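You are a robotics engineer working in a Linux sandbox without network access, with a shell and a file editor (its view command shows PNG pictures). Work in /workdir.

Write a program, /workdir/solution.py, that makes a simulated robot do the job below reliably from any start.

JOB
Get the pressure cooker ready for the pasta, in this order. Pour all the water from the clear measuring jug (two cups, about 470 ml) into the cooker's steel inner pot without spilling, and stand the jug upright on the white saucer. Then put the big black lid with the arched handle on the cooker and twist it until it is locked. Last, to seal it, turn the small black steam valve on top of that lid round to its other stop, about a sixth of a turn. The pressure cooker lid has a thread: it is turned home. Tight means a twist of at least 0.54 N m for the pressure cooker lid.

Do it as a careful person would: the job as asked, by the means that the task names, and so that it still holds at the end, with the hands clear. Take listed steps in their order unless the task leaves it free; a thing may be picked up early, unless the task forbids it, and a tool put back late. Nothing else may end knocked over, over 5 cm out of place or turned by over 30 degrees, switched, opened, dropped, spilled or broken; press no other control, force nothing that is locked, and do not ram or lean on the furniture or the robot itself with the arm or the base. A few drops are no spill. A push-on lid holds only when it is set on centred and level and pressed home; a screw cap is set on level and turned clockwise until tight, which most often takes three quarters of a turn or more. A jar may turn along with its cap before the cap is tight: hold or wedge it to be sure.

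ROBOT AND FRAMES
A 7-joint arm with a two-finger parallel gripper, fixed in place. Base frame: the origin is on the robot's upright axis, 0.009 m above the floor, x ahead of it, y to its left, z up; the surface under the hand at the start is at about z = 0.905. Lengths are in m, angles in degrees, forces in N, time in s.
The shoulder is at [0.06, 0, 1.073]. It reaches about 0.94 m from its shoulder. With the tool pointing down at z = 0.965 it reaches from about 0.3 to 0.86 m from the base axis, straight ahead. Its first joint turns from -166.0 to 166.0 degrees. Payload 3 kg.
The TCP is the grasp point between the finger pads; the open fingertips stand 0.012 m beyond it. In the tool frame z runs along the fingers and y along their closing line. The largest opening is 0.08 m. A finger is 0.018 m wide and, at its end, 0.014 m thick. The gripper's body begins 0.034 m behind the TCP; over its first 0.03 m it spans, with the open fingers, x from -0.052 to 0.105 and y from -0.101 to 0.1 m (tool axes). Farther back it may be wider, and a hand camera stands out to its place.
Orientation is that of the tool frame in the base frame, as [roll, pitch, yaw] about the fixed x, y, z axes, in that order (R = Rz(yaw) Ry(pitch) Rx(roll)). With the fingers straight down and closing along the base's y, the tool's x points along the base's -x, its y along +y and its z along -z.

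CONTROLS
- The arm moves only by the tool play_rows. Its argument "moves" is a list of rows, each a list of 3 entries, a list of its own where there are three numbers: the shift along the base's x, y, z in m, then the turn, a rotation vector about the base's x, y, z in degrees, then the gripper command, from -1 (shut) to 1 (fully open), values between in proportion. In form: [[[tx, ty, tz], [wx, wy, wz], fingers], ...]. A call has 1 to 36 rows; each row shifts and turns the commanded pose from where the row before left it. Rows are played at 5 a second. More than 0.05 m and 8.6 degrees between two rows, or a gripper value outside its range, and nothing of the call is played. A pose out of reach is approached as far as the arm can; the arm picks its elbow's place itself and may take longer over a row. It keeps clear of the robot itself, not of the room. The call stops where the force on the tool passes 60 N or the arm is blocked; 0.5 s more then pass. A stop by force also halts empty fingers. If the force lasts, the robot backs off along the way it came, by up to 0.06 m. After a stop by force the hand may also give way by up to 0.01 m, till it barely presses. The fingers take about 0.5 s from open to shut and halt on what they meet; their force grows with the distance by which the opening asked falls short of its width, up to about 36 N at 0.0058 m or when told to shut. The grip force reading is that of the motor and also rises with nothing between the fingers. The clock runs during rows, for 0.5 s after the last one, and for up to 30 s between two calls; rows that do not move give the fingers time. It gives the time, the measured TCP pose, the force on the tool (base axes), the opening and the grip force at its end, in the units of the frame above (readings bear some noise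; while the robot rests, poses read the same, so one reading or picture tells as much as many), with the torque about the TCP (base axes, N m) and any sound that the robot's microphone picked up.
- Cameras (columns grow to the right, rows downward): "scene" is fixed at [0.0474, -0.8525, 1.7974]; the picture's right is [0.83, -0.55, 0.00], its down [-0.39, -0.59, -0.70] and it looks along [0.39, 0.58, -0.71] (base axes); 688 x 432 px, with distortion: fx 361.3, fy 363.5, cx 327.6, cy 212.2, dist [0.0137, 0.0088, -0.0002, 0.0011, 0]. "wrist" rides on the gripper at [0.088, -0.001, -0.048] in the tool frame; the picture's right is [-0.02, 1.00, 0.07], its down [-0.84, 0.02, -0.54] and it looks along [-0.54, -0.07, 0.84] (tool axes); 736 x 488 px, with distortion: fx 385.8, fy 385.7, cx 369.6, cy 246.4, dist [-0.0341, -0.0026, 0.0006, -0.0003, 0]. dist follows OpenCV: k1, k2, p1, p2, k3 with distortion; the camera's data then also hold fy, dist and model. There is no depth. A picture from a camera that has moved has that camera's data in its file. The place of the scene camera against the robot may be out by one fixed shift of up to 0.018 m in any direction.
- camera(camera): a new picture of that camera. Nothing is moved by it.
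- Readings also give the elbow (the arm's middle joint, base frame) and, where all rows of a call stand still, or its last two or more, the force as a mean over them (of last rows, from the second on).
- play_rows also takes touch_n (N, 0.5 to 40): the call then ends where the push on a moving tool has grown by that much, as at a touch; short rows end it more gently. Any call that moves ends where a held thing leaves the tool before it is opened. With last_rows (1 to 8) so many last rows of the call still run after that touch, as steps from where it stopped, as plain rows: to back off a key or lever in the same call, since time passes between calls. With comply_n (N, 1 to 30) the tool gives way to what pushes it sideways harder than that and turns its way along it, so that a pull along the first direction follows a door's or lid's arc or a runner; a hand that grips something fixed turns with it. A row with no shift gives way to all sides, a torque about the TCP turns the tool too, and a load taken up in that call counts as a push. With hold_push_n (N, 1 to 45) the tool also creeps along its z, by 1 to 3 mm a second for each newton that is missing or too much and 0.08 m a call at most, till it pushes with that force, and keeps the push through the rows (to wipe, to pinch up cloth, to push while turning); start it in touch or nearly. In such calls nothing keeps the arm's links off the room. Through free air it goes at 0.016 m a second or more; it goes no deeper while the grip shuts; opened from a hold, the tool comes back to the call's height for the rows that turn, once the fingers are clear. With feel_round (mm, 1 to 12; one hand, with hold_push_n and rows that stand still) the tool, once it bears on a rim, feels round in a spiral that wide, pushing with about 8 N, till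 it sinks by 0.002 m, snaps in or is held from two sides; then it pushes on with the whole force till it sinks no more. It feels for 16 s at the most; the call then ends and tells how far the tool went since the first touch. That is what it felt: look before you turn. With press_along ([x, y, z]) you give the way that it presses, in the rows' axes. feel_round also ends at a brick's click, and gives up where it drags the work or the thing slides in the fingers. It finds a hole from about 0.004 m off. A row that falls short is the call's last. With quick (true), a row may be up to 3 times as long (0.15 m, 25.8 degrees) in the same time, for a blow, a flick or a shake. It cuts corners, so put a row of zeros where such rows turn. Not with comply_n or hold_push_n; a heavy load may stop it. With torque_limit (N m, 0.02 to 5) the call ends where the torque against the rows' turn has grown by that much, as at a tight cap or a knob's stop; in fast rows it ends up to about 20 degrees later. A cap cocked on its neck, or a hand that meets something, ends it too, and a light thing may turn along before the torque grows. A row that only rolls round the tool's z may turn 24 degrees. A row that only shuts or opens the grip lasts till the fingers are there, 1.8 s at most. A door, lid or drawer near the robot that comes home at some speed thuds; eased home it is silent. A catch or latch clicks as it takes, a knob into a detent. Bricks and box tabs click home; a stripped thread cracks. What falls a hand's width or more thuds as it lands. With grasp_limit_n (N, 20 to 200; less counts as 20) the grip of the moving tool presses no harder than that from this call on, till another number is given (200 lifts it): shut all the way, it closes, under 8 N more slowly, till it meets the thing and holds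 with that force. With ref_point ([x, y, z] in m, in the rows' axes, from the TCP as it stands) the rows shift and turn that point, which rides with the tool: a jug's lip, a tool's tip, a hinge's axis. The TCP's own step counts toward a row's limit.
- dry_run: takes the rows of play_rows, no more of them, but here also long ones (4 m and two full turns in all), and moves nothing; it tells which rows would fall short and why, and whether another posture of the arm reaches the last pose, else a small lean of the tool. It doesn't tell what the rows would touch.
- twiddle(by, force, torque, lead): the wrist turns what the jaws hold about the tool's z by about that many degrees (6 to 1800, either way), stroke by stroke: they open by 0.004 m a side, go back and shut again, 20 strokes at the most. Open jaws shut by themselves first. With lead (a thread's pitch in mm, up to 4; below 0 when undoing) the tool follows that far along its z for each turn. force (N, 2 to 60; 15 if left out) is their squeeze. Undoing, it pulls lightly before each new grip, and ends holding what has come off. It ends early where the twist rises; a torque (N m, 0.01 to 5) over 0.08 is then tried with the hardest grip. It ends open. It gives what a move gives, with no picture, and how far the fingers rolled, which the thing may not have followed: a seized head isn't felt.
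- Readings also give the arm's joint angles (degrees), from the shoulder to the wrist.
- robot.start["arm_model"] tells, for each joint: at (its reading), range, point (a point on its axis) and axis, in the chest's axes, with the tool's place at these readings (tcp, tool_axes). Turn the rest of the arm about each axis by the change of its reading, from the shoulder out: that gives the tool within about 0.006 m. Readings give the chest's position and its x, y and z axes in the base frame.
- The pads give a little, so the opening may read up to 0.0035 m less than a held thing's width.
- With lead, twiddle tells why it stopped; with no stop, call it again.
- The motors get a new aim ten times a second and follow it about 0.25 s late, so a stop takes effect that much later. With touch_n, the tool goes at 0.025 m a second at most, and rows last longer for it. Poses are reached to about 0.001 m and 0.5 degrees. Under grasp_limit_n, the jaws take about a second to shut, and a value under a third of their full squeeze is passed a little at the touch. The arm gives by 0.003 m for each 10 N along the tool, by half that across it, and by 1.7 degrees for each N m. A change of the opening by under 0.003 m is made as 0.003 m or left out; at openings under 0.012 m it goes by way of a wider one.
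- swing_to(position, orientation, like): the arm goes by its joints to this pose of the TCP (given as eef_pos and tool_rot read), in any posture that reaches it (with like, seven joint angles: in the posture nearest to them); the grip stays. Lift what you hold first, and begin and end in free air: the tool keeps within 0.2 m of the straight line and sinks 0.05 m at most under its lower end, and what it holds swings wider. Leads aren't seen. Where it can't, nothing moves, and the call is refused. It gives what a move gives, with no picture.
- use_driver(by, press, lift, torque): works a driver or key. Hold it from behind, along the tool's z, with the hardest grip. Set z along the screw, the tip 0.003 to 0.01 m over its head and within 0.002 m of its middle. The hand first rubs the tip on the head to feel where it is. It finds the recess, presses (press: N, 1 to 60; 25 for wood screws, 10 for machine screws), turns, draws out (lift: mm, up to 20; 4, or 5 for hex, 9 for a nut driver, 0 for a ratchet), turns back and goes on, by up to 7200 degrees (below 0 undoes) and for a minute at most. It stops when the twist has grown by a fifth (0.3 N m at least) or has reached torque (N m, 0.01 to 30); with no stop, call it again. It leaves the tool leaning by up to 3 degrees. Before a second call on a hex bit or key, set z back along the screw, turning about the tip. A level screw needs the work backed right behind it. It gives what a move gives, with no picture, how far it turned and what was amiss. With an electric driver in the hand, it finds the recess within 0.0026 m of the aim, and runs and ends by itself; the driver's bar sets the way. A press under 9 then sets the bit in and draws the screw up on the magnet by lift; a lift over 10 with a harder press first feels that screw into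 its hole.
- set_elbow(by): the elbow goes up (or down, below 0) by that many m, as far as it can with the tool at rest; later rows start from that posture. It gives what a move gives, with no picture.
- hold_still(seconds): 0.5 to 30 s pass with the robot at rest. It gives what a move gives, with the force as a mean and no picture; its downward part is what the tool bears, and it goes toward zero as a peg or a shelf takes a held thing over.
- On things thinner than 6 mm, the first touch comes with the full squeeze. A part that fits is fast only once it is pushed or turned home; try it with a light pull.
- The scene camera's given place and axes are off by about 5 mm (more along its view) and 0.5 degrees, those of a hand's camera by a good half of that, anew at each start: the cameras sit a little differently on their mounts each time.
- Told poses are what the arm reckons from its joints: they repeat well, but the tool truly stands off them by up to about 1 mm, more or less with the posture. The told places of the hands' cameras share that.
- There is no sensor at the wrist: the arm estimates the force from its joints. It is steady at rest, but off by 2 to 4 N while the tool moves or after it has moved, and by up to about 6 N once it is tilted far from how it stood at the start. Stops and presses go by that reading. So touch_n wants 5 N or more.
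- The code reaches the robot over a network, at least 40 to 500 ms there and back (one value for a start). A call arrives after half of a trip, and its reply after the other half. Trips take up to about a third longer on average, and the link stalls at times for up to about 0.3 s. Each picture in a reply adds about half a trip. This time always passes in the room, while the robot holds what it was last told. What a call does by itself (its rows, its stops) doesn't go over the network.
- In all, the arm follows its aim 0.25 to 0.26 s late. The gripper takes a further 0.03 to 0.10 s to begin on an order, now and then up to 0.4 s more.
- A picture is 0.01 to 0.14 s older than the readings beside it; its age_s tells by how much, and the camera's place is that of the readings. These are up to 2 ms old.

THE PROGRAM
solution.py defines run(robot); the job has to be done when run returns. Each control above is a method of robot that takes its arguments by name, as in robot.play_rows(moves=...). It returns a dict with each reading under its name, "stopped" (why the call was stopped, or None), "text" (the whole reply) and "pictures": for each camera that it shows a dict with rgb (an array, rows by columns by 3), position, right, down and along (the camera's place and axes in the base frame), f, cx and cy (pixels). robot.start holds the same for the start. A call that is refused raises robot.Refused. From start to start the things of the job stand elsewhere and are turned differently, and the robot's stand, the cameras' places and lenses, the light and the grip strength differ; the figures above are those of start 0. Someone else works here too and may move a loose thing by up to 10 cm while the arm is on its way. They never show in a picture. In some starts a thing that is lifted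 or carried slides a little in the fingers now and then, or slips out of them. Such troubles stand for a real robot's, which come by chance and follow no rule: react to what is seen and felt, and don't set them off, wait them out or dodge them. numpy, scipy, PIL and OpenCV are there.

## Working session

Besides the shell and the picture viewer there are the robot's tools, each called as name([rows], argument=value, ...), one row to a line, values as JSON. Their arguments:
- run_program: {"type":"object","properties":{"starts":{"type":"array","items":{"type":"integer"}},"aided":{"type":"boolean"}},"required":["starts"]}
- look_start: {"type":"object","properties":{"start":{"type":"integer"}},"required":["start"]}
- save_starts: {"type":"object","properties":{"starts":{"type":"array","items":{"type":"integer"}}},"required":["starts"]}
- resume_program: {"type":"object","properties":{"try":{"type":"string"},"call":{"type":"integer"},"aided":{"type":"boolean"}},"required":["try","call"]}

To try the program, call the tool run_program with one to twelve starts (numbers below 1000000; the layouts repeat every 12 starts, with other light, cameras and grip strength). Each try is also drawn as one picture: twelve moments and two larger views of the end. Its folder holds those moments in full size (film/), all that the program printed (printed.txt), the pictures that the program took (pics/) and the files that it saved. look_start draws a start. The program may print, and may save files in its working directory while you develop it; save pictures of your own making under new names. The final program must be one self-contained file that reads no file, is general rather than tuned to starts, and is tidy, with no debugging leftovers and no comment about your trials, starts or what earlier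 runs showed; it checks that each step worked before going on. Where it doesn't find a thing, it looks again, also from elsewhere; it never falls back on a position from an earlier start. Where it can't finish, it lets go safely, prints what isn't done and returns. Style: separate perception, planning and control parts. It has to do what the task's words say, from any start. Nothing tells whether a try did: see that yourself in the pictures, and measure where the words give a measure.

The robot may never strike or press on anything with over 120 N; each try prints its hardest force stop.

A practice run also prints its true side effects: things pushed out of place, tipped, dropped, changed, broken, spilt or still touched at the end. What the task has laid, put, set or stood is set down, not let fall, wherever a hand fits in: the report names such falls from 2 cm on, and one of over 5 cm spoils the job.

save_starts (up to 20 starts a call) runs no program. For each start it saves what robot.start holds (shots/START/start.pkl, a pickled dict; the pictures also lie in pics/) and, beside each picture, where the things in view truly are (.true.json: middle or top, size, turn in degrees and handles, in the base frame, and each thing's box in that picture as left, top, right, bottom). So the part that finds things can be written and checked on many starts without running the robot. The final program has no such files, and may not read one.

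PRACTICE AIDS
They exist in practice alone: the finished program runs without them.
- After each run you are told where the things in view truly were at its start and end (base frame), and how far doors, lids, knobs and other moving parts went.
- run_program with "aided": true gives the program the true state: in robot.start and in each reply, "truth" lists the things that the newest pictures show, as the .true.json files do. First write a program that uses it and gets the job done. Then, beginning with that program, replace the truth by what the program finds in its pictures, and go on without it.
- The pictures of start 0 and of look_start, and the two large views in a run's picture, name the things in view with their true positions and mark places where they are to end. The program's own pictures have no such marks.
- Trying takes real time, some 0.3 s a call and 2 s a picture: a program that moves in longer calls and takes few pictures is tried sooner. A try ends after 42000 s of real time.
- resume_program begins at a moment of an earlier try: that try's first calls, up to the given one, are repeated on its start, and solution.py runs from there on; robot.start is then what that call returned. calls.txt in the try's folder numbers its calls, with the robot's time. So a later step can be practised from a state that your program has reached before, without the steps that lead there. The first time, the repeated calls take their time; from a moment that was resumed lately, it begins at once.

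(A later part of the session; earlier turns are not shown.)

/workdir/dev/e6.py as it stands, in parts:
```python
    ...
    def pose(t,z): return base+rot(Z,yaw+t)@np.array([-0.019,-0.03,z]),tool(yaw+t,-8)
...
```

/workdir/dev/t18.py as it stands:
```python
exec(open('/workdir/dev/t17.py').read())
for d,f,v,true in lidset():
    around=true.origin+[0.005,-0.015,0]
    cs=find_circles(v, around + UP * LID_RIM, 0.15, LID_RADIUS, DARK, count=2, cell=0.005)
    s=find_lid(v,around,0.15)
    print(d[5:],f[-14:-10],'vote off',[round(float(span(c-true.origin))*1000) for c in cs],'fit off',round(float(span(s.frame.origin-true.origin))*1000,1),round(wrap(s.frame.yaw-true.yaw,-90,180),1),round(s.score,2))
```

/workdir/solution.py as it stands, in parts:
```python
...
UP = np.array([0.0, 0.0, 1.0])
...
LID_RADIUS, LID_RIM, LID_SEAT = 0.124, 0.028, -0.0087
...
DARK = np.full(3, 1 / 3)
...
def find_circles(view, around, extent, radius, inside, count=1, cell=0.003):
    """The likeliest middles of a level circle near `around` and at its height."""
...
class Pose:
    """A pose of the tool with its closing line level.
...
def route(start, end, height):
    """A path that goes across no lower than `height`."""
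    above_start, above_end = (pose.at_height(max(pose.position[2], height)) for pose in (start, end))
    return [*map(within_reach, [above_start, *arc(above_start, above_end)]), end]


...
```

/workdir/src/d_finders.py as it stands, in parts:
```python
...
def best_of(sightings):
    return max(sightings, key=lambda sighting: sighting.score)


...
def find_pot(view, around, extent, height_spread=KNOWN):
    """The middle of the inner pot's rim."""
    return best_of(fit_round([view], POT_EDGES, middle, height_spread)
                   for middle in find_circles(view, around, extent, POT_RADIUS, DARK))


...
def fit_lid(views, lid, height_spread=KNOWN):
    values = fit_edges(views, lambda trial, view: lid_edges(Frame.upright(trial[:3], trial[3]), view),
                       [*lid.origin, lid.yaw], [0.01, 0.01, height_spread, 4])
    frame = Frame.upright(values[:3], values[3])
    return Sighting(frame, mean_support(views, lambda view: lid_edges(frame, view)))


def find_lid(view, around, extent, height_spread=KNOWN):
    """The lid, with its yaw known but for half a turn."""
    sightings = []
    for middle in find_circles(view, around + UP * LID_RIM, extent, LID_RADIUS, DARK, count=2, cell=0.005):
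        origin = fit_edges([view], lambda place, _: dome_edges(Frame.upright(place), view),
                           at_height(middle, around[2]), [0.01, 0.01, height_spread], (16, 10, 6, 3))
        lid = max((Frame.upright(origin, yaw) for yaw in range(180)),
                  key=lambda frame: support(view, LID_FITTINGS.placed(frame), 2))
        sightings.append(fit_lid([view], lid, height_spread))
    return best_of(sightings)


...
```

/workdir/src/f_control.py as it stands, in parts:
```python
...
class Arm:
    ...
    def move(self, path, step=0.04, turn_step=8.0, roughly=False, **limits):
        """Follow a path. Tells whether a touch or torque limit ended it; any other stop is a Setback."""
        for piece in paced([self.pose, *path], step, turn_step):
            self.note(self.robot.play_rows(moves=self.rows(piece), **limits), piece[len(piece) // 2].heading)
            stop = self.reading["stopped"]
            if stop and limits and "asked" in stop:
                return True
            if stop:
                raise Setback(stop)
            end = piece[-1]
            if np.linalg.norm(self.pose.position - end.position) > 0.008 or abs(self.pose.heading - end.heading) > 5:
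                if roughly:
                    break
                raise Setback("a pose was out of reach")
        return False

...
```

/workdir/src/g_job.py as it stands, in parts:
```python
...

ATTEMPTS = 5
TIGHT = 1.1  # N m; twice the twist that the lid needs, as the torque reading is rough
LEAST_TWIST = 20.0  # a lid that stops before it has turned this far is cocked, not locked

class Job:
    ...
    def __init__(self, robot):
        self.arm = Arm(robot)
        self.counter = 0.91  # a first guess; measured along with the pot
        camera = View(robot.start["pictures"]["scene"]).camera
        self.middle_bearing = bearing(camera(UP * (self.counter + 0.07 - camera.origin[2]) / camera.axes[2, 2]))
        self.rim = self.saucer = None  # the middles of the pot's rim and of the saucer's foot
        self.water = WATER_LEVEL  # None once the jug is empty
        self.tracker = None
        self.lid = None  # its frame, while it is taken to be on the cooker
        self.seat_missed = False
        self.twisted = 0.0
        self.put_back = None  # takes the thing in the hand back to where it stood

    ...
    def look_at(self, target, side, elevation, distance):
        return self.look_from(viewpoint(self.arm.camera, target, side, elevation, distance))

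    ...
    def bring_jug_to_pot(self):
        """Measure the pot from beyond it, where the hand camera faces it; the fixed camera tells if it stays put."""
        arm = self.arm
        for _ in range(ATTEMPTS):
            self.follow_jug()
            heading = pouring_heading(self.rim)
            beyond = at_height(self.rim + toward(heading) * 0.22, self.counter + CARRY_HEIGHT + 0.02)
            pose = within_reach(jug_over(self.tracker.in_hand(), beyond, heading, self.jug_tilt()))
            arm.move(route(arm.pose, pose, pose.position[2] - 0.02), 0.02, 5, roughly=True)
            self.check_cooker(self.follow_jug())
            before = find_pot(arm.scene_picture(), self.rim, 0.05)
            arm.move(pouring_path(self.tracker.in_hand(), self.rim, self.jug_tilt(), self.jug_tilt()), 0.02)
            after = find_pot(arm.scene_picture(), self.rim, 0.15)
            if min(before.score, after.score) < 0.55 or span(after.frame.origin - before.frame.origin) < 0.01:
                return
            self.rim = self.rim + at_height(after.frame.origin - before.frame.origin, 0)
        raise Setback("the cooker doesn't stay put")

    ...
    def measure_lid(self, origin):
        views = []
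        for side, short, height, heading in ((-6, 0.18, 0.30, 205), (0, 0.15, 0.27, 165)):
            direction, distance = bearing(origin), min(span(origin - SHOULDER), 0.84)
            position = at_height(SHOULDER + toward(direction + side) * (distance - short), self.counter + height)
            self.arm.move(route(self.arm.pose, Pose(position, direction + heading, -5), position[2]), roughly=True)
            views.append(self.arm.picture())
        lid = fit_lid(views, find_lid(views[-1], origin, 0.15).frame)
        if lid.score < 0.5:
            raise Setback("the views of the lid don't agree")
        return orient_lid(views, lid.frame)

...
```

```bash
cd /workdir && python3 - <<'EOF'
def rep(s,a,b):
    assert a in s, a
    return s.replace(a,b)
p='src/d_finders.py'; s=open(p).read()
s=rep(s,'POT_RADIUS, DARK))','POT_RADIUS, DARK, sharpness=0.06))')
s=rep(s,'''    for middle in find_circles(view, around + UP * LID_RIM, extent, LID_RADIUS, DARK, count=2, cell=0.005):''',
'''    middles = find_circles(view, around + UP * LID_RIM, extent, LID_RADIUS, DARK, count=2, cell=0.005, sharpness=0.1)
    for middle in middles:''')
open(p,'w').write(s)
p='src/f_control.py'; s=open(p).read()
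s=rep(s,'''            end = piece[-1]
            if np.linalg.norm(self.pose.position - end.position) > 0.008 or abs(self.pose.heading - end.heading) > 5:
''','''            end, leeway = piece[-1], 0.006 if "out of reach" in self.reading["text"] else 0.025
            if np.linalg.norm(self.pose.position - end.position) > leeway or abs(self.pose.heading - end.heading) > 6:
''')
open(p,'w').write(s)
p='src/g_job.py'; s=open(p).read()
s=rep(s,'''        lid = fit_lid(views, find_lid(views[-1], origin, 0.15).frame)''','''        lid = best_of(fit_lid(views, find_lid(view, origin, 0.15).frame) for view in views)''')
s=rep(s,'''            self.arm.move(route(self.arm.pose, Pose(position, direction + heading, -5), position[2]), roughly=True)
''','''            pose = Pose(position, direction + heading + self.swivel, -5)
            self.arm.move(route(self.arm.pose, pose, position[2]), roughly=True)
''')
s=rep(s,'target, side, elevation, distance))','target, side + self.swivel, elevation, distance))')
s=rep(s,'ATTEMPTS = 5\n','ATTEMPTS = 5\nSWIVELS = (0, 10, -10, 20, -20, 0)  # each new go at a step looks at things from another side\n')
s=rep(s,'''        for _ in range(ATTEMPTS):
            try:
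                if trouble''','''        for swivel in SWIVELS:
            self.swivel = swivel
            try:
                if trouble''')
s=rep(s,'''        self.tracker = None
''','''        self.swivel = 0
        self.tracker = None
''')
open(p,'w').write(s)
EOF
python3 dev/t18.py | awk '{print $1,$2,$(NF-2),$(NF-1),$NF}' | sort -k3 -n | tail -4; dev/build final; cp solution.py dev/final_a.py; dev/build; cat src/g_job.py
```

```text
023_start36 /196 0.6 0.2 0.69
023_start36 /183 1.1 0.2 0.71
023_start34 /182 1.5 0.4 0.67
023_start34 /180 2.0 0.3 0.7
1203 solution.py
1244 solution.py
# ------------------------------------------------------------------------------------- the job

ATTEMPTS = 5
SWIVELS = (0, 10, -10, 20, -20, 0)  # each new go at a step looks at things from another side
TIGHT = 1.1  # N m; twice the twist that the lid needs, as the torque reading is rough
LEAST_TWIST = 20.0  # a lid that stops before it has turned this far is cocked, not locked


class Job:
    """The job's steps, and what has been learnt about the place so far."""

    def __init__(self, robot):
        self.arm = Arm(robot)
        self.counter = 0.91  # a first guess; measured along with the pot
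        camera = View(robot.start["pictures"]["scene"]).camera
        self.middle_bearing = bearing(camera(UP * (self.counter + 0.07 - camera.origin[2]) / camera.axes[2, 2]))
        self.rim = self.saucer = None  # the middles of the pot's rim and of the saucer's foot
        self.water = WATER_LEVEL  # None once the jug is empty
        self.swivel = 0
        self.tracker = None
        self.lid = None  # its frame, while it is taken to be on the cooker
        self.seat_missed = False
        self.twisted = 0.0
        self.put_back = None  # takes the thing in the hand back to where it stood

    # Getting about and looking.

    def travel(self, pose, **pace):
        self.arm.move(route(self.arm.pose, pose, self.counter + TRAVEL_HEIGHT), **pace)

    def look_from(self, pose):
        self.travel(pose, roughly=True)
        return self.arm.picture()

    def look_at(self, target, side, elevation, distance):
        return self.look_from(viewpoint(self.arm.camera, target, side + self.swivel, elevation, distance))

    def search(self, name, find, height, least, offsets=(-30, 10, -65, 35)):
        """Look over the counter from one place after another until a thing is recognised."""
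        for offset in offsets:
            target = at_height(SHOULDER + toward(self.middle_bearing + offset) * 0.52, self.counter)
            sighting = find(self.look_at(target, 0, 66, 0.6), target + UP * height, 0.6)
            if sighting.score < least + 0.1:
                sighting = best_of([sighting, find(self.arm.scene_picture(), target + UP * height, 0.6)])
            if sighting.score > least:
                return sighting.frame.origin
        raise Setback(f"the {name} wasn't found")

    def let_go(self, opening, rise):
        self.arm.grip(opening)
        self.put_back = None
        self.arm.move([self.arm.pose.shifted(UP * rise)], roughly=True)

    def free_hand(self):
        """Put back what the hand holds, open it and draw it clear."""
        arm = self.arm
        if arm.holding and self.put_back:
            self.put_back()
        self.put_back = None
        arm.grip(max(arm.fingers, 0.5))
        if arm.pose.position[2] < self.counter + 0.4:
            arm.move(retreat(arm.pose, self.counter + TRAVEL_HEIGHT), roughly=True)

    # The cooker.

    def measure_cooker(self):
        rim = self.search("cooker", lambda *where: find_pot(*where, 0.01), POT_HEIGHT, 0.6, (10, -30, 35, -65))
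        views = [self.look_at(rim, *angle) for angle in ((65, 48, 0.33), (0, 75, 0.22), (-60, 52, 0.28))]
        pot, mount = calibrate_on_pot(views, find_pot(views[1], rim, 0.05, 0.01).frame.origin)
        if pot.score < 0.7:
            raise Setback("the views of the cooker don't agree")
        self.rim, self.arm.mount = pot.frame.origin, mount
        self.counter = self.rim[2] - POT_HEIGHT

    def check_cooker(self, view):
        """Measure the pot anew from a view of the hand camera."""
        pot = find_pot(view, self.rim, 0.14)
        if pot.score < 0.55:
            raise Setback("the cooker isn't to be seen where it stood")
        self.rim = pot.frame.origin

    # The jug.

    def locate_saucer(self):
        self.saucer = self.search("saucer", find_saucer, 0, 0.55)

    def measure_jug(self):
        def find(view, around, extent):
            return find_jug(view, around, extent, self.water)

        origin = self.search("jug", find, 0, 0.53)
        views = [self.look_at(origin + UP * 0.07, 0, 80, 0.33)]
        jug = find(views[0], origin, 0.14)
        views += [self.look_at(jug.frame.origin + UP * 0.07, side, 55, 0.33) for side in (55, -55)]
        jug = orient_jug(views, jug.frame.origin, jug.water)
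        if jug.score < 0.48:
            raise Setback("the views of the jug don't agree")
        return jug

    def take_jug(self):
        arm = self.arm
        jug = self.measure_jug()
        arm.fingers = 0.0
        grasp = arm.first_in_reach(jug_grasps(jug.frame), self.counter + TRAVEL_HEIGHT)
        close_up = fit_jug([self.look_from(grasp.shifted(UP * 0.05))], jug.frame, jug.water)
        if close_up.score < 0.3 or span(close_up.frame.origin - jug.frame.origin) > 0.003:
            raise Setback("the jug has been moved")
        arm.move([grasp], 0.005, touch_n=10)
        if arm.pose.position[2] > grasp.position[2] + 0.004:
            raise Setback("the hand met something on its way to the jug's handle")
        arm.grip(SHUT)
        view = arm.picture()
        held = fit_jug([view], jug.frame, jug.water)
        if not 0.007 < arm.width < 0.016 or held.score < 0.3:
            raise Setback("the fingers missed the jug's handle")
        self.tracker = JugTracker(view, held.frame, arm.tool)
        tilt = carrying_tilt(arm.reading["grip_force"]) if self.water else 0.0
        path = jug_lift_off(self.tracker.in_hand(), held.frame, grasp.heading, tilt)
        self.put_back = lambda: self.put_jug_back(held.frame.origin)
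        arm.move([*path, path[-1].shifted(UP * 0.03)], 0.004, 3)
        arm.move([path[-1].shifted(UP * 0.15), within_reach(path[-1].shifted(UP * CARRY_HEIGHT))], 0.008)

    def put_jug_back(self, place):
        """Land the jug on the front of its foot, then level it."""
        arm = self.arm
        heading = standing_heading(self.tracker.in_hand(), place)
        standing = Frame.upright(place, heading + 180)

        def landing():
            self.tracker.update(arm.picture(), arm.tool)
            return jug_lift_off(self.tracker.in_hand(), standing, heading, max(self.jug_tilt(), 0))[::-1]

        if self.jug_tilt() > 25:
            arm.move(pouring_path(self.tracker.in_hand(), self.rim, self.jug_tilt(), 15), 0.02, 4)
        above = landing()[0].shifted(UP * 0.03)
        arm.move(route(arm.pose, above, above.position[2] - 0.03 + CARRY_HEIGHT), 0.02, 5)
        arm.move(landing(), 0.004, 2, touch_n=25)

    def follow_jug(self):
        """Take a picture and learn from it how the jug now sits in the fingers."""
        for _ in range(3):
            view = self.arm.picture()
            if self.arm.holding and self.tracker.update(view, self.arm.tool):
                return view
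            self.arm.move([replace(self.arm.pose, heading=self.arm.pose.heading - 10)], turn_step=3)
        raise Setback("the jug isn't to be seen in the hand")

    def jug_tilt(self):
        top = (self.arm.tool @ self.tracker.in_hand()).axes[:, 2]
        return np.degrees(np.arctan2(top @ toward(self.arm.pose.heading), top[2]))

    def bring_jug_to_pot(self):
        """Measure the pot from beyond it, where the hand camera faces it; the fixed camera tells if it stays put."""
        arm = self.arm
        for _ in range(ATTEMPTS):
            self.follow_jug()
            heading = pouring_heading(self.rim)
            beyond = at_height(self.rim + toward(heading) * 0.22, self.counter + CARRY_HEIGHT + 0.02)
            pose = within_reach(jug_over(self.tracker.in_hand(), beyond, heading, self.jug_tilt()))
            arm.move(route(arm.pose, pose, pose.position[2] - 0.02), 0.02, 5, roughly=True)
            self.check_cooker(self.follow_jug())
            before = find_pot(arm.scene_picture(), self.rim, 0.05)
            arm.move(pouring_path(self.tracker.in_hand(), self.rim, self.jug_tilt(), self.jug_tilt()), 0.02)
            after = find_pot(arm.scene_picture(), self.rim, 0.15)
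            if min(before.score, after.score) < 0.55 or span(after.frame.origin - before.frame.origin) < 0.01:
                return
            self.rim = self.rim + at_height(after.frame.origin - before.frame.origin, 0)
        raise Setback("the cooker doesn't stay put")

    def pour(self):
        arm = self.arm
        self.take_jug()
        self.bring_jug_to_pot()
        in_hand = self.tracker.in_hand
        self.follow_jug()
        arm.move(pouring_path(in_hand(), self.rim, self.jug_tilt(), 40), 0.01, 3)
        arm.move(pouring_path(in_hand(), self.rim, 40, POUR_TILT), 0.01, 1.2)
        for further in (0, 6, 12):
            arm.move(pouring_path(in_hand(), self.rim, self.jug_tilt(), POUR_TILT + further), 0.01, 1.2)
            arm.wait(2)
            view = self.follow_jug()
            if self.jug_tilt() > POUR_TILT - 5 and support(view, FOOT_EDGES.placed(arm.tool @ in_hand()), 4) > 0.45:
                self.water = None
                break
        arm.move(pouring_path(in_hand(), self.rim, self.jug_tilt(), 0), 0.02, 4)
        if self.water:
            raise Setback("the jug doesn't look empty")

    def hover_over_saucer(self, height, beyond):
        """Hold the jug over the saucer, as seen through the jug's clear bottom."""
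        for _ in range(ATTEMPTS):
            heading = standing_heading(self.tracker.in_hand(), self.saucer)
            pose = jug_over(self.tracker.in_hand(), self.saucer + UP * height + toward(heading) * beyond, heading, 0)
            self.arm.move(route(self.arm.pose, pose, pose.position[2] - height + CARRY_HEIGHT), 0.03, 7)
            saucer = find_saucer(self.follow_jug(), self.saucer, 0.15)
            if saucer.score < 0.5:
                saucer = find_saucer(self.arm.scene_picture(), self.saucer, 0.3)
            elif span(saucer.frame.origin - self.saucer) < 0.015:
                self.saucer = saucer.frame.origin
                return
            if saucer.score > 0.5:
                self.saucer = saucer.frame.origin
        raise Setback("the saucer isn't to be seen")

    def stand_jug_on_saucer(self):
        arm = self.arm
        if not arm.holding:
            self.locate_saucer()
            self.take_jug()
        self.follow_jug()
        self.hover_over_saucer(CARRY_HEIGHT, 0.1)
        self.hover_over_saucer(0.045, 0.0)
        rest = jug_over(self.tracker.in_hand(), self.saucer + UP * SAUCER_SEAT, arm.pose.heading, 0)
        arm.move([rest.shifted(UP * 0.02)], 0.005, 2)
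        arm.move([rest.shifted(-UP * 0.004)], 0.002, touch_n=6)
        if arm.pose.position[2] > rest.position[2] + 0.003:
            arm.move([rest], 0.002, touch_n=8)
        self.let_go(0.0, 0.17)
        arm.fingers = OPEN
        view = self.look_at(self.saucer + UP * 0.05, 100, 70, 0.33)
        saucer = find_saucer(view, self.saucer, 0.15).frame.origin
        jug = find_jug(view, saucer + UP * SAUCER_SEAT, 0.05, None)
        if jug.score < 0.45 or span(jug.frame.origin - saucer) > 0.008:
            raise Setback("the jug doesn't stand in the middle of the saucer")

    # The lid and its valve.

    def measure_lid(self, origin):
        views = []
        for side, short, height, heading in ((-6, 0.18, 0.30, 205), (0, 0.15, 0.27, 165)):
            direction, distance = bearing(origin), min(span(origin - SHOULDER), 0.84)
            position = at_height(SHOULDER + toward(direction + side) * (distance - short), self.counter + height)
            pose = Pose(position, direction + heading + self.swivel, -5)
            self.arm.move(route(self.arm.pose, pose, position[2]), roughly=True)
            views.append(self.arm.picture())
        lid = best_of(fit_lid(views, find_lid(view, origin, 0.15).frame) for view in views)
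        if lid.score < 0.5:
            raise Setback("the views of the lid don't agree")
        return orient_lid(views, lid.frame)

    def grip_lid(self, grasp):
        """Close on the lid's handle from just above it."""
        self.arm.move([grasp], 0.005, touch_n=10)
        if self.arm.pose.position[2] > grasp.position[2] + 0.008:
            raise Setback("the hand met something on its way to the lid's handle")
        self.arm.grip(SHUT)
        if not 0.026 < self.arm.width < 0.038:
            raise Setback("the fingers missed the lid's handle")

    def take_lid(self):
        """Lift the lid off the counter; gives its frame in the tool's."""
        arm = self.arm
        arm.fingers = OPEN
        origin = self.search("lid", find_lid, 0, 0.5)
        self.check_cooker(self.look_at(self.rim, 0, 70, 0.26))
        arm.raise_elbow()
        lid = self.measure_lid(origin)
        arm.raise_elbow()
        arm.fingers = 0.6
        grasp = arm.first_in_reach(lid_grasps(lid), self.counter)
        arm.move([grasp.shifted(-grasp.frame.axes[:, 2] * 0.06)])
        arm.raise_elbow()
        close_up = fit_lid([arm.picture()], lid)
        if close_up.score < 0.27 or span(close_up.frame.origin - lid.origin) > 0.004:
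            raise Setback("the lid has been moved")
        self.grip_lid(grasp)
        in_hand = arm.tool.inverse() @ lid
        self.put_back = lambda: self.put_lid_back(grasp)
        arm.move(lid_lift(grasp), 0.012)
        return in_hand

    def put_lid_back(self, grasp):
        *descent, above = lid_lift(grasp)
        self.lid = None
        self.arm.move(route(self.arm.pose, above, above.position[2]), 0.02, 5)
        self.arm.raise_elbow()
        self.arm.move([*descent[::-1], grasp], 0.005, touch_n=18)

    def lower_lid(self, in_hand, heading):
        """Bring the held lid over the pot, lower it into its seat and let go."""
        arm = self.arm
        seat = holding_pose(in_hand, np.zeros(3), self.rim + UP * LID_SEAT, heading)
        self.lid, self.twisted = seat.frame @ in_hand, 0.0
        arm.move([seat.shifted(UP * 0.04)], 0.02)
        arm.move([seat.shifted(-UP * 0.008)], 0.002, touch_n=14)
        if arm.pose.position[2] > seat.position[2] + 0.003:
            arm.feel_for_seat()
        if arm.pose.position[2] > seat.position[2] + 0.004 and self.put_back and not self.seat_missed:
            self.seat_missed = True
            raise Setback("the lid doesn't go into its seat; the cooker may have been moved")
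        self.let_go(0.6, 0.03)

    def inspect_lid(self):
        """Look at the lid on the cooker; tells whether it sits in its seat."""
        seat = self.rim + UP * LID_SEAT
        for swivel in (0, 20):
            view = self.look_from(Pose(seat + UP * 0.21, lid_grasp(self.lid, 0).heading + swivel))
            lid = find_lid(view, seat, 0.05, 0.005)
            if lid.score > (0.35 if swivel else 0.5):
                self.lid = orient_lid([view], lid.frame)
                return span(self.lid.origin - seat) < 0.005 and self.lid.origin[2] < seat[2] + 0.0035
        self.lid = None
        raise Setback("the lid isn't to be seen on the cooker")

    def grip_lid_on_cooker(self):
        grasp = lid_grasp(self.lid, 0)
        self.travel(grasp.shifted(UP * 0.04))
        self.grip_lid(grasp)

    def reseat_lid(self):
        """Lift the gripped lid off the cooker and set it on anew."""
        in_hand = self.arm.tool.inverse() @ self.lid
        self.arm.move([self.arm.pose.shifted(UP * 0.025)], 0.005)
        self.lower_lid(in_hand, self.arm.pose.heading)

    def put_lid_on(self):
        if self.lid is None:
            in_hand = self.take_lid()
            self.lower_lid(in_hand, seating_heading(in_hand, self.rim))
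        for _ in range(3):
            if self.inspect_lid():
                return
            self.grip_lid_on_cooker()
            self.reseat_lid()
        raise Setback("the lid doesn't sit in its seat")

    def twist_lid(self, angle, **limits):
        """Turn the gripped lid clockwise; tells whether the torque limit ended it."""
        before = self.arm.pose
        stopped = self.arm.move([replace(before, heading=before.heading - angle)], turn_step=1.4, **limits)
        turned = before.heading - self.arm.pose.heading
        self.lid, self.twisted = Frame.upright(self.lid.origin, self.lid.yaw - turned), self.twisted + turned
        return stopped

    def lock_lid(self):
        """Twist the lid till it is tight. If the cooker turns along first, pressing on the lid holds it."""
        arm = self.arm
        self.grip_lid_on_cooker()
        slack = arm.reading["moment"][2]
        tight = self.twist_lid(max(40 - self.twisted, 5), torque_limit=TIGHT)
        for _ in range(4):
            if tight or self.twisted > 58:
                break
            tight = self.twist_lid(5, torque_limit=TIGHT, hold_push_n=15)
            tight = tight or arm.reading["moment"][2] - slack > TIGHT + 0.2
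        if not tight:
            raise Setback("the lid doesn't get tight")
        if self.twisted < LEAST_TWIST:
            self.twist_lid(-self.twisted - 3, torque_limit=2 * TIGHT)
            self.reseat_lid()
            raise Setback("the lid jammed in its thread")
        self.let_go(0.6, 0.08)

    def inspect_valve(self):
        for swivel in (0, 20):
            pose = valve_pose(Frame.upright(self.lid(VALVE_PIVOT), self.lid.yaw), swivel, 0.16)
            self.arm.move([self.arm.pose.at_height(pose.position[2]), pose])
            view = self.arm.picture()
            lid = fit_lid([view], self.lid, 0.002).frame
            valve, angle = find_valve(view, lid)
            if valve.score > 0.4:
                self.lid = lid
                return valve.frame, angle
        raise Setback("the valve isn't to be seen")

    def turn_valve(self):
        """Push the lever round, then by what is seen to be left: pushed past its stop it would undo the lid."""
        arm = self.arm
        arm.fingers = SHUT
        valve, angle = self.inspect_valve()
        sweep = VALVE_TRAVEL + 2
        for _ in range(3):
            if angle > VALVE_TRAVEL - 2:
                return
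            arm.move([valve_pose(valve, angle - 3, height) for height in (0.16, 0.11)])
            if arm.move([valve_pose(valve, angle - 3, 0.078)], 0.004, touch_n=8):
                raise Setback("the fingers met something on their way to the valve")
            arm.move([valve_pose(valve, a, 0.078) for a in np.linspace(angle - 3, sweep, 16)], 0.002, 2.2)
            arm.move([valve_pose(valve, sweep - 12, 0.078)], 0.004, 4)
            angle = self.inspect_valve()[1]
            sweep += min(VALVE_TRAVEL - angle, 8) + 0.5
        raise Setback("the valve doesn't get to its stop")

    def withdraw(self):
        pose = self.arm.pose
        self.arm.move([pose.shifted(UP * 0.04 - toward(bearing(pose.position)) * 0.08)], roughly=True)

    def attempt(self, step):
        """Carry out a step, freeing the hand and beginning anew after a setback; gives the last one, or None."""
        setbacks, trouble = (Setback, self.arm.robot.Refused), None
        for swivel in SWIVELS:
            self.swivel = swivel
            try:
                if trouble:
                    self.free_hand()
                self.arm.raise_elbow()
                return step()
            except setbacks as setback:
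                trouble = str(setback)
                print(f"Setback: {trouble}.")
        with suppress(*setbacks):
            self.free_hand()
        return trouble


def run(robot):
    job = Job(robot)
    steps = [("find the cooker", job.measure_cooker), ("find the saucer", job.locate_saucer),
             ("pour the water into the pot", job.pour), ("stand the jug on the saucer", job.stand_jug_on_saucer),
             ("put the lid on", job.put_lid_on), ("twist the lid tight", job.lock_lid),
             ("turn the steam valve", job.turn_valve), ("take the hand away", job.withdraw)]
    for index, (name, step) in enumerate(steps):
        trouble = job.attempt(step)
        if trouble:
            print(f"Gave up: {trouble}. Not done: {'; '.join(name for name, _ in steps[index:])}.")
            return
        print(f"Done: {name}.")
```

```bash
cd /workdir && cat dev/build && wc -l src/*.py && cat src/a_geometry.py src/b_shapes.py src/c_core.py
```

```text
#!/bin/bash
# dev/build [final | extra.py]
cd /workdir; cat src/[a-g]_*.py > solution.py
if [ "$1" != final ]; then cat dev/trace.py $1 >> solution.py; fi
python3 -c "import solution" && wc -l solution.py
   80 src/a_geometry.py
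  105 src/b_shapes.py
  135 src/c_core.py
  193 src/d_finders.py
  185 src/e_planning.py
   88 src/f_control.py
  417 src/g_job.py
 1203 total
"""Pour the jug into the pressure cooker, stand it on the saucer, lock the lid on and turn the valve.

Lengths are in m, angles in degrees and forces in N, in the robot's base frame unless stated.
The parts, in order: geometry, shapes, perception, planning, control, and the job's steps.
"""
from contextlib import suppress
from dataclasses import dataclass, replace

import cv2
import numpy as np
from scipy.optimize import least_squares
from scipy.spatial.transform import Rotation

# ------------------------------------------------------------------------------------ geometry

UP = np.array([0.0, 0.0, 1.0])
SHOULDER = np.array([0.06, 0.0, 1.073])


def toward(angle):
    """Level unit vector(s) at the given azimuth(s)."""
    angle = np.radians(angle)
    return np.stack([np.cos(angle), np.sin(angle), np.zeros_like(angle)], axis=-1)


def azimuth(vector):
    return np.degrees(np.arctan2(vector[1], vector[0]))


def bearing(point):
    """Azimuth of a point as seen from the shoulder."""
    return azimuth(point - SHOULDER)


def span(vector):
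    """Length of a vector's level part."""
    return np.hypot(vector[..., 0], vector[..., 1])


def wrap(angle, lowest=-180.0, period=360.0):
    return (angle - lowest) % period + lowest


def at_height(point, z):
    return np.array([point[0], point[1], z])


def unit(vector):
    return vector / (np.linalg.norm(vector, axis=-1, keepdims=True) + 1e-12)


def turn(x=0.0, y=0.0, z=0.0):
    """Matrix of a rotation vector."""
    return cv2.Rodrigues(np.radians([x, y, z]))[0]


@dataclass(frozen=True)
class Frame:
    """A rigid placement; the columns of `axes` are its x, y and z."""
    origin: np.ndarray
    axes: np.ndarray

    @staticmethod
    def upright(origin, yaw=0.0):
        return Frame(np.array(origin, float), turn(z=yaw))

    @property
    def yaw(self):
        return azimuth(self.axes[:, 1]) - 90

    def __call__(self, points):
        return np.asarray(points) @ self.axes.T + self.origin

    def __matmul__(self, other):
        return Frame(self(other.origin), self.axes @ other.axes)

    def inverse(self):
        return Frame(-self.origin @ self.axes, self.axes.T)


# -------------------------------------------------------------------------------------- shapes
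# Each thing's own frame has its origin on its axis, at the level that it stands on, and z up.

POT_RADIUS, POT_HEIGHT, COOKER_RADIUS = 0.096, 0.231, 0.14
SAUCER_RADIUS, SAUCER_HEIGHT, SAUCER_SEAT = 0.0745, 0.02, 0.011
JUG_HEIGHT, JUG_FOOT, WATER_LEVEL = 0.145, 0.051, 0.065
LID_RADIUS, LID_RIM, LID_SEAT = 0.124, 0.028, -0.0087
VALVE_PIVOT, VALVE_TRAVEL = np.array([0.055, 0.045, 0.0]), 60.0


# How an edge shows: weights of the red, green and blue step from its left side to its right.
DARK = np.full(3, 1 / 3)
GLASS = np.array([1.5, -1.0, 0.0])
ANY = np.zeros(3)


@dataclass(frozen=True)
class Edges:
    """Short pieces of outline, each with its two ends and the colour step across it."""
    ends: np.ndarray
    cues: np.ndarray

    @property
    def middles(self):
        return self.ends.mean(axis=1)

    def __add__(self, other):
        return Edges(np.concatenate([self.ends, other.ends]), np.concatenate([self.cues, other.cues]))

    def placed(self, frame):
        return Edges(frame(self.ends), self.cues)


def circle(radius, z, inside, count=72):
    """A circle round the z axis; `radius` and `z` may also be given for each of its pieces."""
    angles = np.arange(count)[:, None] * 360 / count + [-0.5, 0.5]
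    ends = toward(angles) * np.reshape(radius, (-1, 1, 1)) + UP * np.reshape(z, (-1, 1, 1))
    return Edges(ends, np.tile(inside, (count, 1)))


def polyline(corners, count, left=ANY):
    corners = np.array(corners, float)
    way = np.append(0, np.cumsum(np.linalg.norm(np.diff(corners, axis=0), axis=1)))
    points = np.column_stack([np.interp(np.linspace(0, way[-1], count + 1), way, c) for c in corners.T])
    return Edges(np.stack([points[:-1], points[1:]], axis=1), np.tile(left, (count, 1)))


def jug_radius(z):
    return 0.052 + 0.008 * z / JUG_HEIGHT


def jug_wall(angles, heights):
    """A grid of points on the jug's wall. The handle is at azimuth 0."""
    z = np.array(heights)[:, None, None]
    return toward(np.array(angles, float)) * jug_radius(z) + UP * z


POT_EDGES = circle(POT_RADIUS, 0.0, DARK)
SAUCER_EDGES = circle(SAUCER_RADIUS, SAUCER_HEIGHT, -DARK)
FOOT_EDGES = circle(JUG_FOOT, 0.006, GLASS) + circle(0.046, 0.003, -GLASS)
JUG_HANDLE = polyline([(0.061, 0, 0.133), (0.08, 0, 0.133), (0.088, 0, 0.13), (0.0935, 0, 0.123),
                       (0.0955, 0, 0.112), (0.092, 0, 0.032)], 30, GLASS)


def water_edges(level):
    return circle(jug_radius(level) - 0.0036, level, GLASS)


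def handle_edges(jug, view):
    """The two sides of the round handle of the jug at the frame `jug`, as that view sees them."""
    bar = JUG_HANDLE.placed(jug)
    side = 0.0055 * unit(np.cross(bar.ends[:, 1] - bar.ends[:, 0], bar.middles - view.camera.origin))[:, None]
    return Edges(bar.ends + side, -bar.cues) + Edges(bar.ends - side, bar.cues)


def lid_fittings():
    """The lid's two tabs and the two upper edges of its handle, which runs along y."""
    x, y, z = 0.1403, 0.017, 0.0297
    tab = (polyline([(0.126, -y, z), (0.137, -y, z)], 3, DARK) + polyline([(x, -0.014, z), (x, 0.014, z)], 5, DARK)
           + polyline([(0.137, y, z), (0.126, y, z)], 3, DARK))
    arch = polyline([(0.0163, s, 0.1064 - 3.96 * s ** 2 - 208 * s ** 4) for s in np.linspace(-0.07, 0.07, 29)], 28)
    return tab + arch + (tab + arch).placed(Frame.upright(np.zeros(3), 180))


LID_FITTINGS = lid_fittings()
LID_PROFILE = np.array([(0.12, 0), (0.1232, 0.02), (0.1164, 0.036), (0.1065, 0.044), (0.0955, 0.052)])
HUB_EDGES = circle(0.0092, 0.0805, ANY, 24) + circle(0.0024, 0.0805, DARK, 12)
LEVER_EDGES = (polyline([(-0.004, -0.014, 0.0755), (-0.004, -0.034, 0.0755),
                         (0.004, -0.034, 0.0755), (0.004, -0.014, 0.0755)], 24)
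               + polyline([(0.004, -0.014, 0.066), (0.004, -0.033, 0.066)], 8))


def dome_edges(lid, view):
    """The outline of the rounded body of the lid at the frame `lid`, as that view sees it."""
    eye = lid.inverse()(view.camera.origin)
    radii, heights = LID_PROFILE.T
    ahead = toward(np.arange(0.0, 360, 5)) @ eye
    outermost = np.argmax((radii - ahead[:, None]) / (eye[2] - heights), axis=1)
    return circle(radii[outermost], heights[outermost], DARK).placed(lid)


def lid_edges(lid, view):
    return dome_edges(lid, view) + LID_FITTINGS.placed(lid)


# ---------------------------------------------------------------------------------- perception


class View:
    """A picture with its camera. `mount` corrects the camera's told place (shift, rotation vector)."""

    def __init__(self, picture, mount=np.zeros(6)):
        left, _, right = np.linalg.svd(np.column_stack([picture[k] for k in ("right", "down", "along")]))
        self.told = Frame(np.array(picture["position"], float), left @ right)
        self.focal = np.array([picture["f"], picture.get("fy", picture["f"])])
        self.centre = np.array([picture["cx"], picture["cy"]])
        self.distortion = picture.get("dist", np.zeros(5))
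        rgb = np.asarray(picture["rgb"], np.float32)
        self.size = np.array(rgb.shape[1::-1])
        # Differences of logarithms depend neither on the exposure nor on the colour cast.
        self.tone = np.log(cv2.GaussianBlur(rgb, (0, 0), 0.7) + 15)
        self.remount(mount)

    def remount(self, mount):
        self.camera = self.told @ Frame(mount[:3], turn(*mount[3:]))

    def project(self, points):
        local = (points - self.camera.origin) @ self.camera.axes
        depth = np.maximum(local[..., 2], 1e-3)
        x, y = local[..., 0] / depth, local[..., 1] / depth
        k1, k2, p1, p2, k3 = self.distortion
        r2 = np.minimum(x * x + y * y, 2.5)
        gain = 1 + r2 * (k1 + r2 * (k2 + r2 * k3)) + 2 * np.clip(p1 * y + p2 * x, -0.1, 0.1)
        return np.stack([x * gain + p2 * r2, y * gain + p1 * r2], axis=-1) * self.focal + self.centre

    def shows(self, pixels, margin=3):
        return np.all((pixels >= margin) & (pixels < self.size - margin), axis=-1)


def sample(image, pixels):
    """Values of an image at a two-dimensional array of pixels."""
    return cv2.remap(image, pixels.astype(np.float32), None, cv2.INTER_LINEAR, borderMode=cv2.BORDER_REPLICATE)


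def edge_profiles(view, edges, reach):
    """Each projected edge's middle and normal, and the contrast at offsets of up to `reach` pixels."""
    ends = view.project(edges.ends)
    middle, along = ends.mean(axis=1), unit(ends[:, 1] - ends[:, 0])
    normal = along[:, ::-1] * [-1, 1]
    offsets = np.arange(-reach - 1, reach + 1.1, 0.5)
    line = middle[:, None] + offsets[:, None] * normal[:, None]
    lines = [sample(view.tone, line + side * along[:, None]) for side in (-1.5, 0, 1.5)]
    tone = np.mean(lines, axis=0)

    def contrast(step):
        return np.where(edges.cues.any(axis=1)[:, None], np.einsum("ijk,ik->ij", step, edges.cues),
                        np.sqrt((step ** 2).mean(axis=2)))

    askew = abs(contrast(lines[2] - lines[0]))[:, 2:-2]
    return middle, normal, offsets[2:-2], contrast(tone[:, 4:] - tone[:, :-4]), askew


def nearest_edges(view, edges, reach):
    """For each segment the best edge pixel nearby, its normal, its offset and a weight from 0 to 1."""
    middle, normal, offsets, strength, askew = edge_profiles(view, edges, reach)
    before, here, after = strength[:, :-2], strength[:, 1:-1], strength[:, 2:]
    peaks = np.where((here > before) & (here >= after) & (here > 2 * askew[:, 1:-1]), here, 0)
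    best = np.argmax(peaks * np.exp(-(offsets[1:-1] / reach) ** 2), axis=1)
    pick = np.arange(len(best)), best
    bend = np.minimum(before[pick] - 2 * here[pick] + after[pick], -1e-6)
    offset = offsets[best + 1] + np.clip(0.25 * (before[pick] - after[pick]) / bend, -0.25, 0.25)
    weight = view.shows(middle) * np.minimum(peaks[pick] / 0.05, 1)
    return middle + offset[:, None] * normal, normal, offset, weight


def fit_edges(views, outline, guess, spread, reaches=(10, 6, 3, 2)):
    """Adjust the parameters of `outline(parameters, view)` until it lies on the views' edges.

    `spread` tells how far each parameter is expected to be from its guess.
    """
    guess, spread = np.array(guess, float), np.array(spread, float)
    change = np.zeros(len(guess))

    def residuals(trial, matches, tolerance):
        misses = []
        for view, (pixel, normal, _, weight) in zip(views, matches):
            middle = view.project(outline(guess + trial * spread, view).middles)
            miss = ((middle - pixel) * normal).sum(axis=1) / tolerance
            misses.append(weight * tolerance * np.sign(miss) * np.sqrt(np.log1p(miss ** 2)))
        return np.concatenate(misses + [trial])

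    for reach in reaches:
        matches = [nearest_edges(view, outline(guess + change * spread, view), reach) for view in views]
        change = least_squares(residuals, change, args=(matches, reach / 4), method="lm", max_nfev=200).x
    return guess + change * spread


def support(view, edges, tolerance=1.2):
    """The share of the segments in view that lie on an edge; 0 if too few of them are in view."""
    seen = view.shows(view.project(edges.middles))
    if seen.mean() < 0.25:
        return 0.0
    _, _, offset, weight = nearest_edges(view, edges, 4)
    return float(np.mean((weight * (abs(offset) < tolerance))[seen]))


def circle_votes(view, grid, radius, inside, sharpness):
    """For each point of a level grid, how much of a circle round it the view shows, from 0 to 1."""
    cell = grid[0, 1, 0] - grid[0, 0, 0]
    pixels = view.project(grid)
    grey = cv2.GaussianBlur(sample(view.tone @ inside, pixels), (0, 0), 0.8)
    slope = np.stack(np.gradient(grey)[::-1], axis=-1) * view.shows(pixels, 6)[..., None]
    size = np.linalg.norm(slope, axis=-1)
    clarity = np.minimum(size / sharpness, 1)
    votes = np.zeros_like(grey)
    spokes = toward(np.arange(0, 360, 7.5))[:, :2]
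    for spoke in spokes:
        facing = slope @ spoke / (size + 1e-6)
        match = (clarity * np.maximum(facing, 0) ** 8).astype(np.float32)
        shift = np.column_stack([np.eye(2), -spoke * radius / cell])
        votes += cv2.warpAffine(match, shift, grey.shape[::-1])
    return votes / len(spokes)


def find_circles(view, around, extent, radius, inside, count=1, cell=0.003, sharpness=0.02):
    """The likeliest middles of a level circle near `around` and at its height.

    An edge counts fully from a contrast of `sharpness` per cell on.
    """
    steps = np.arange(-extent - radius, extent + radius, cell)
    grid = around + np.stack([*np.meshgrid(steps, steps), np.zeros((len(steps),) * 2)], axis=-1)
    votes = circle_votes(view, grid, radius, inside, sharpness) * (span(grid - around) < extent)
    found = []
    for _ in range(count):
        best = np.unravel_index(np.argmax(votes), votes.shape)
        found.append(grid[best])
        votes[span(grid - grid[best]) < radius] = 0
    return found
```

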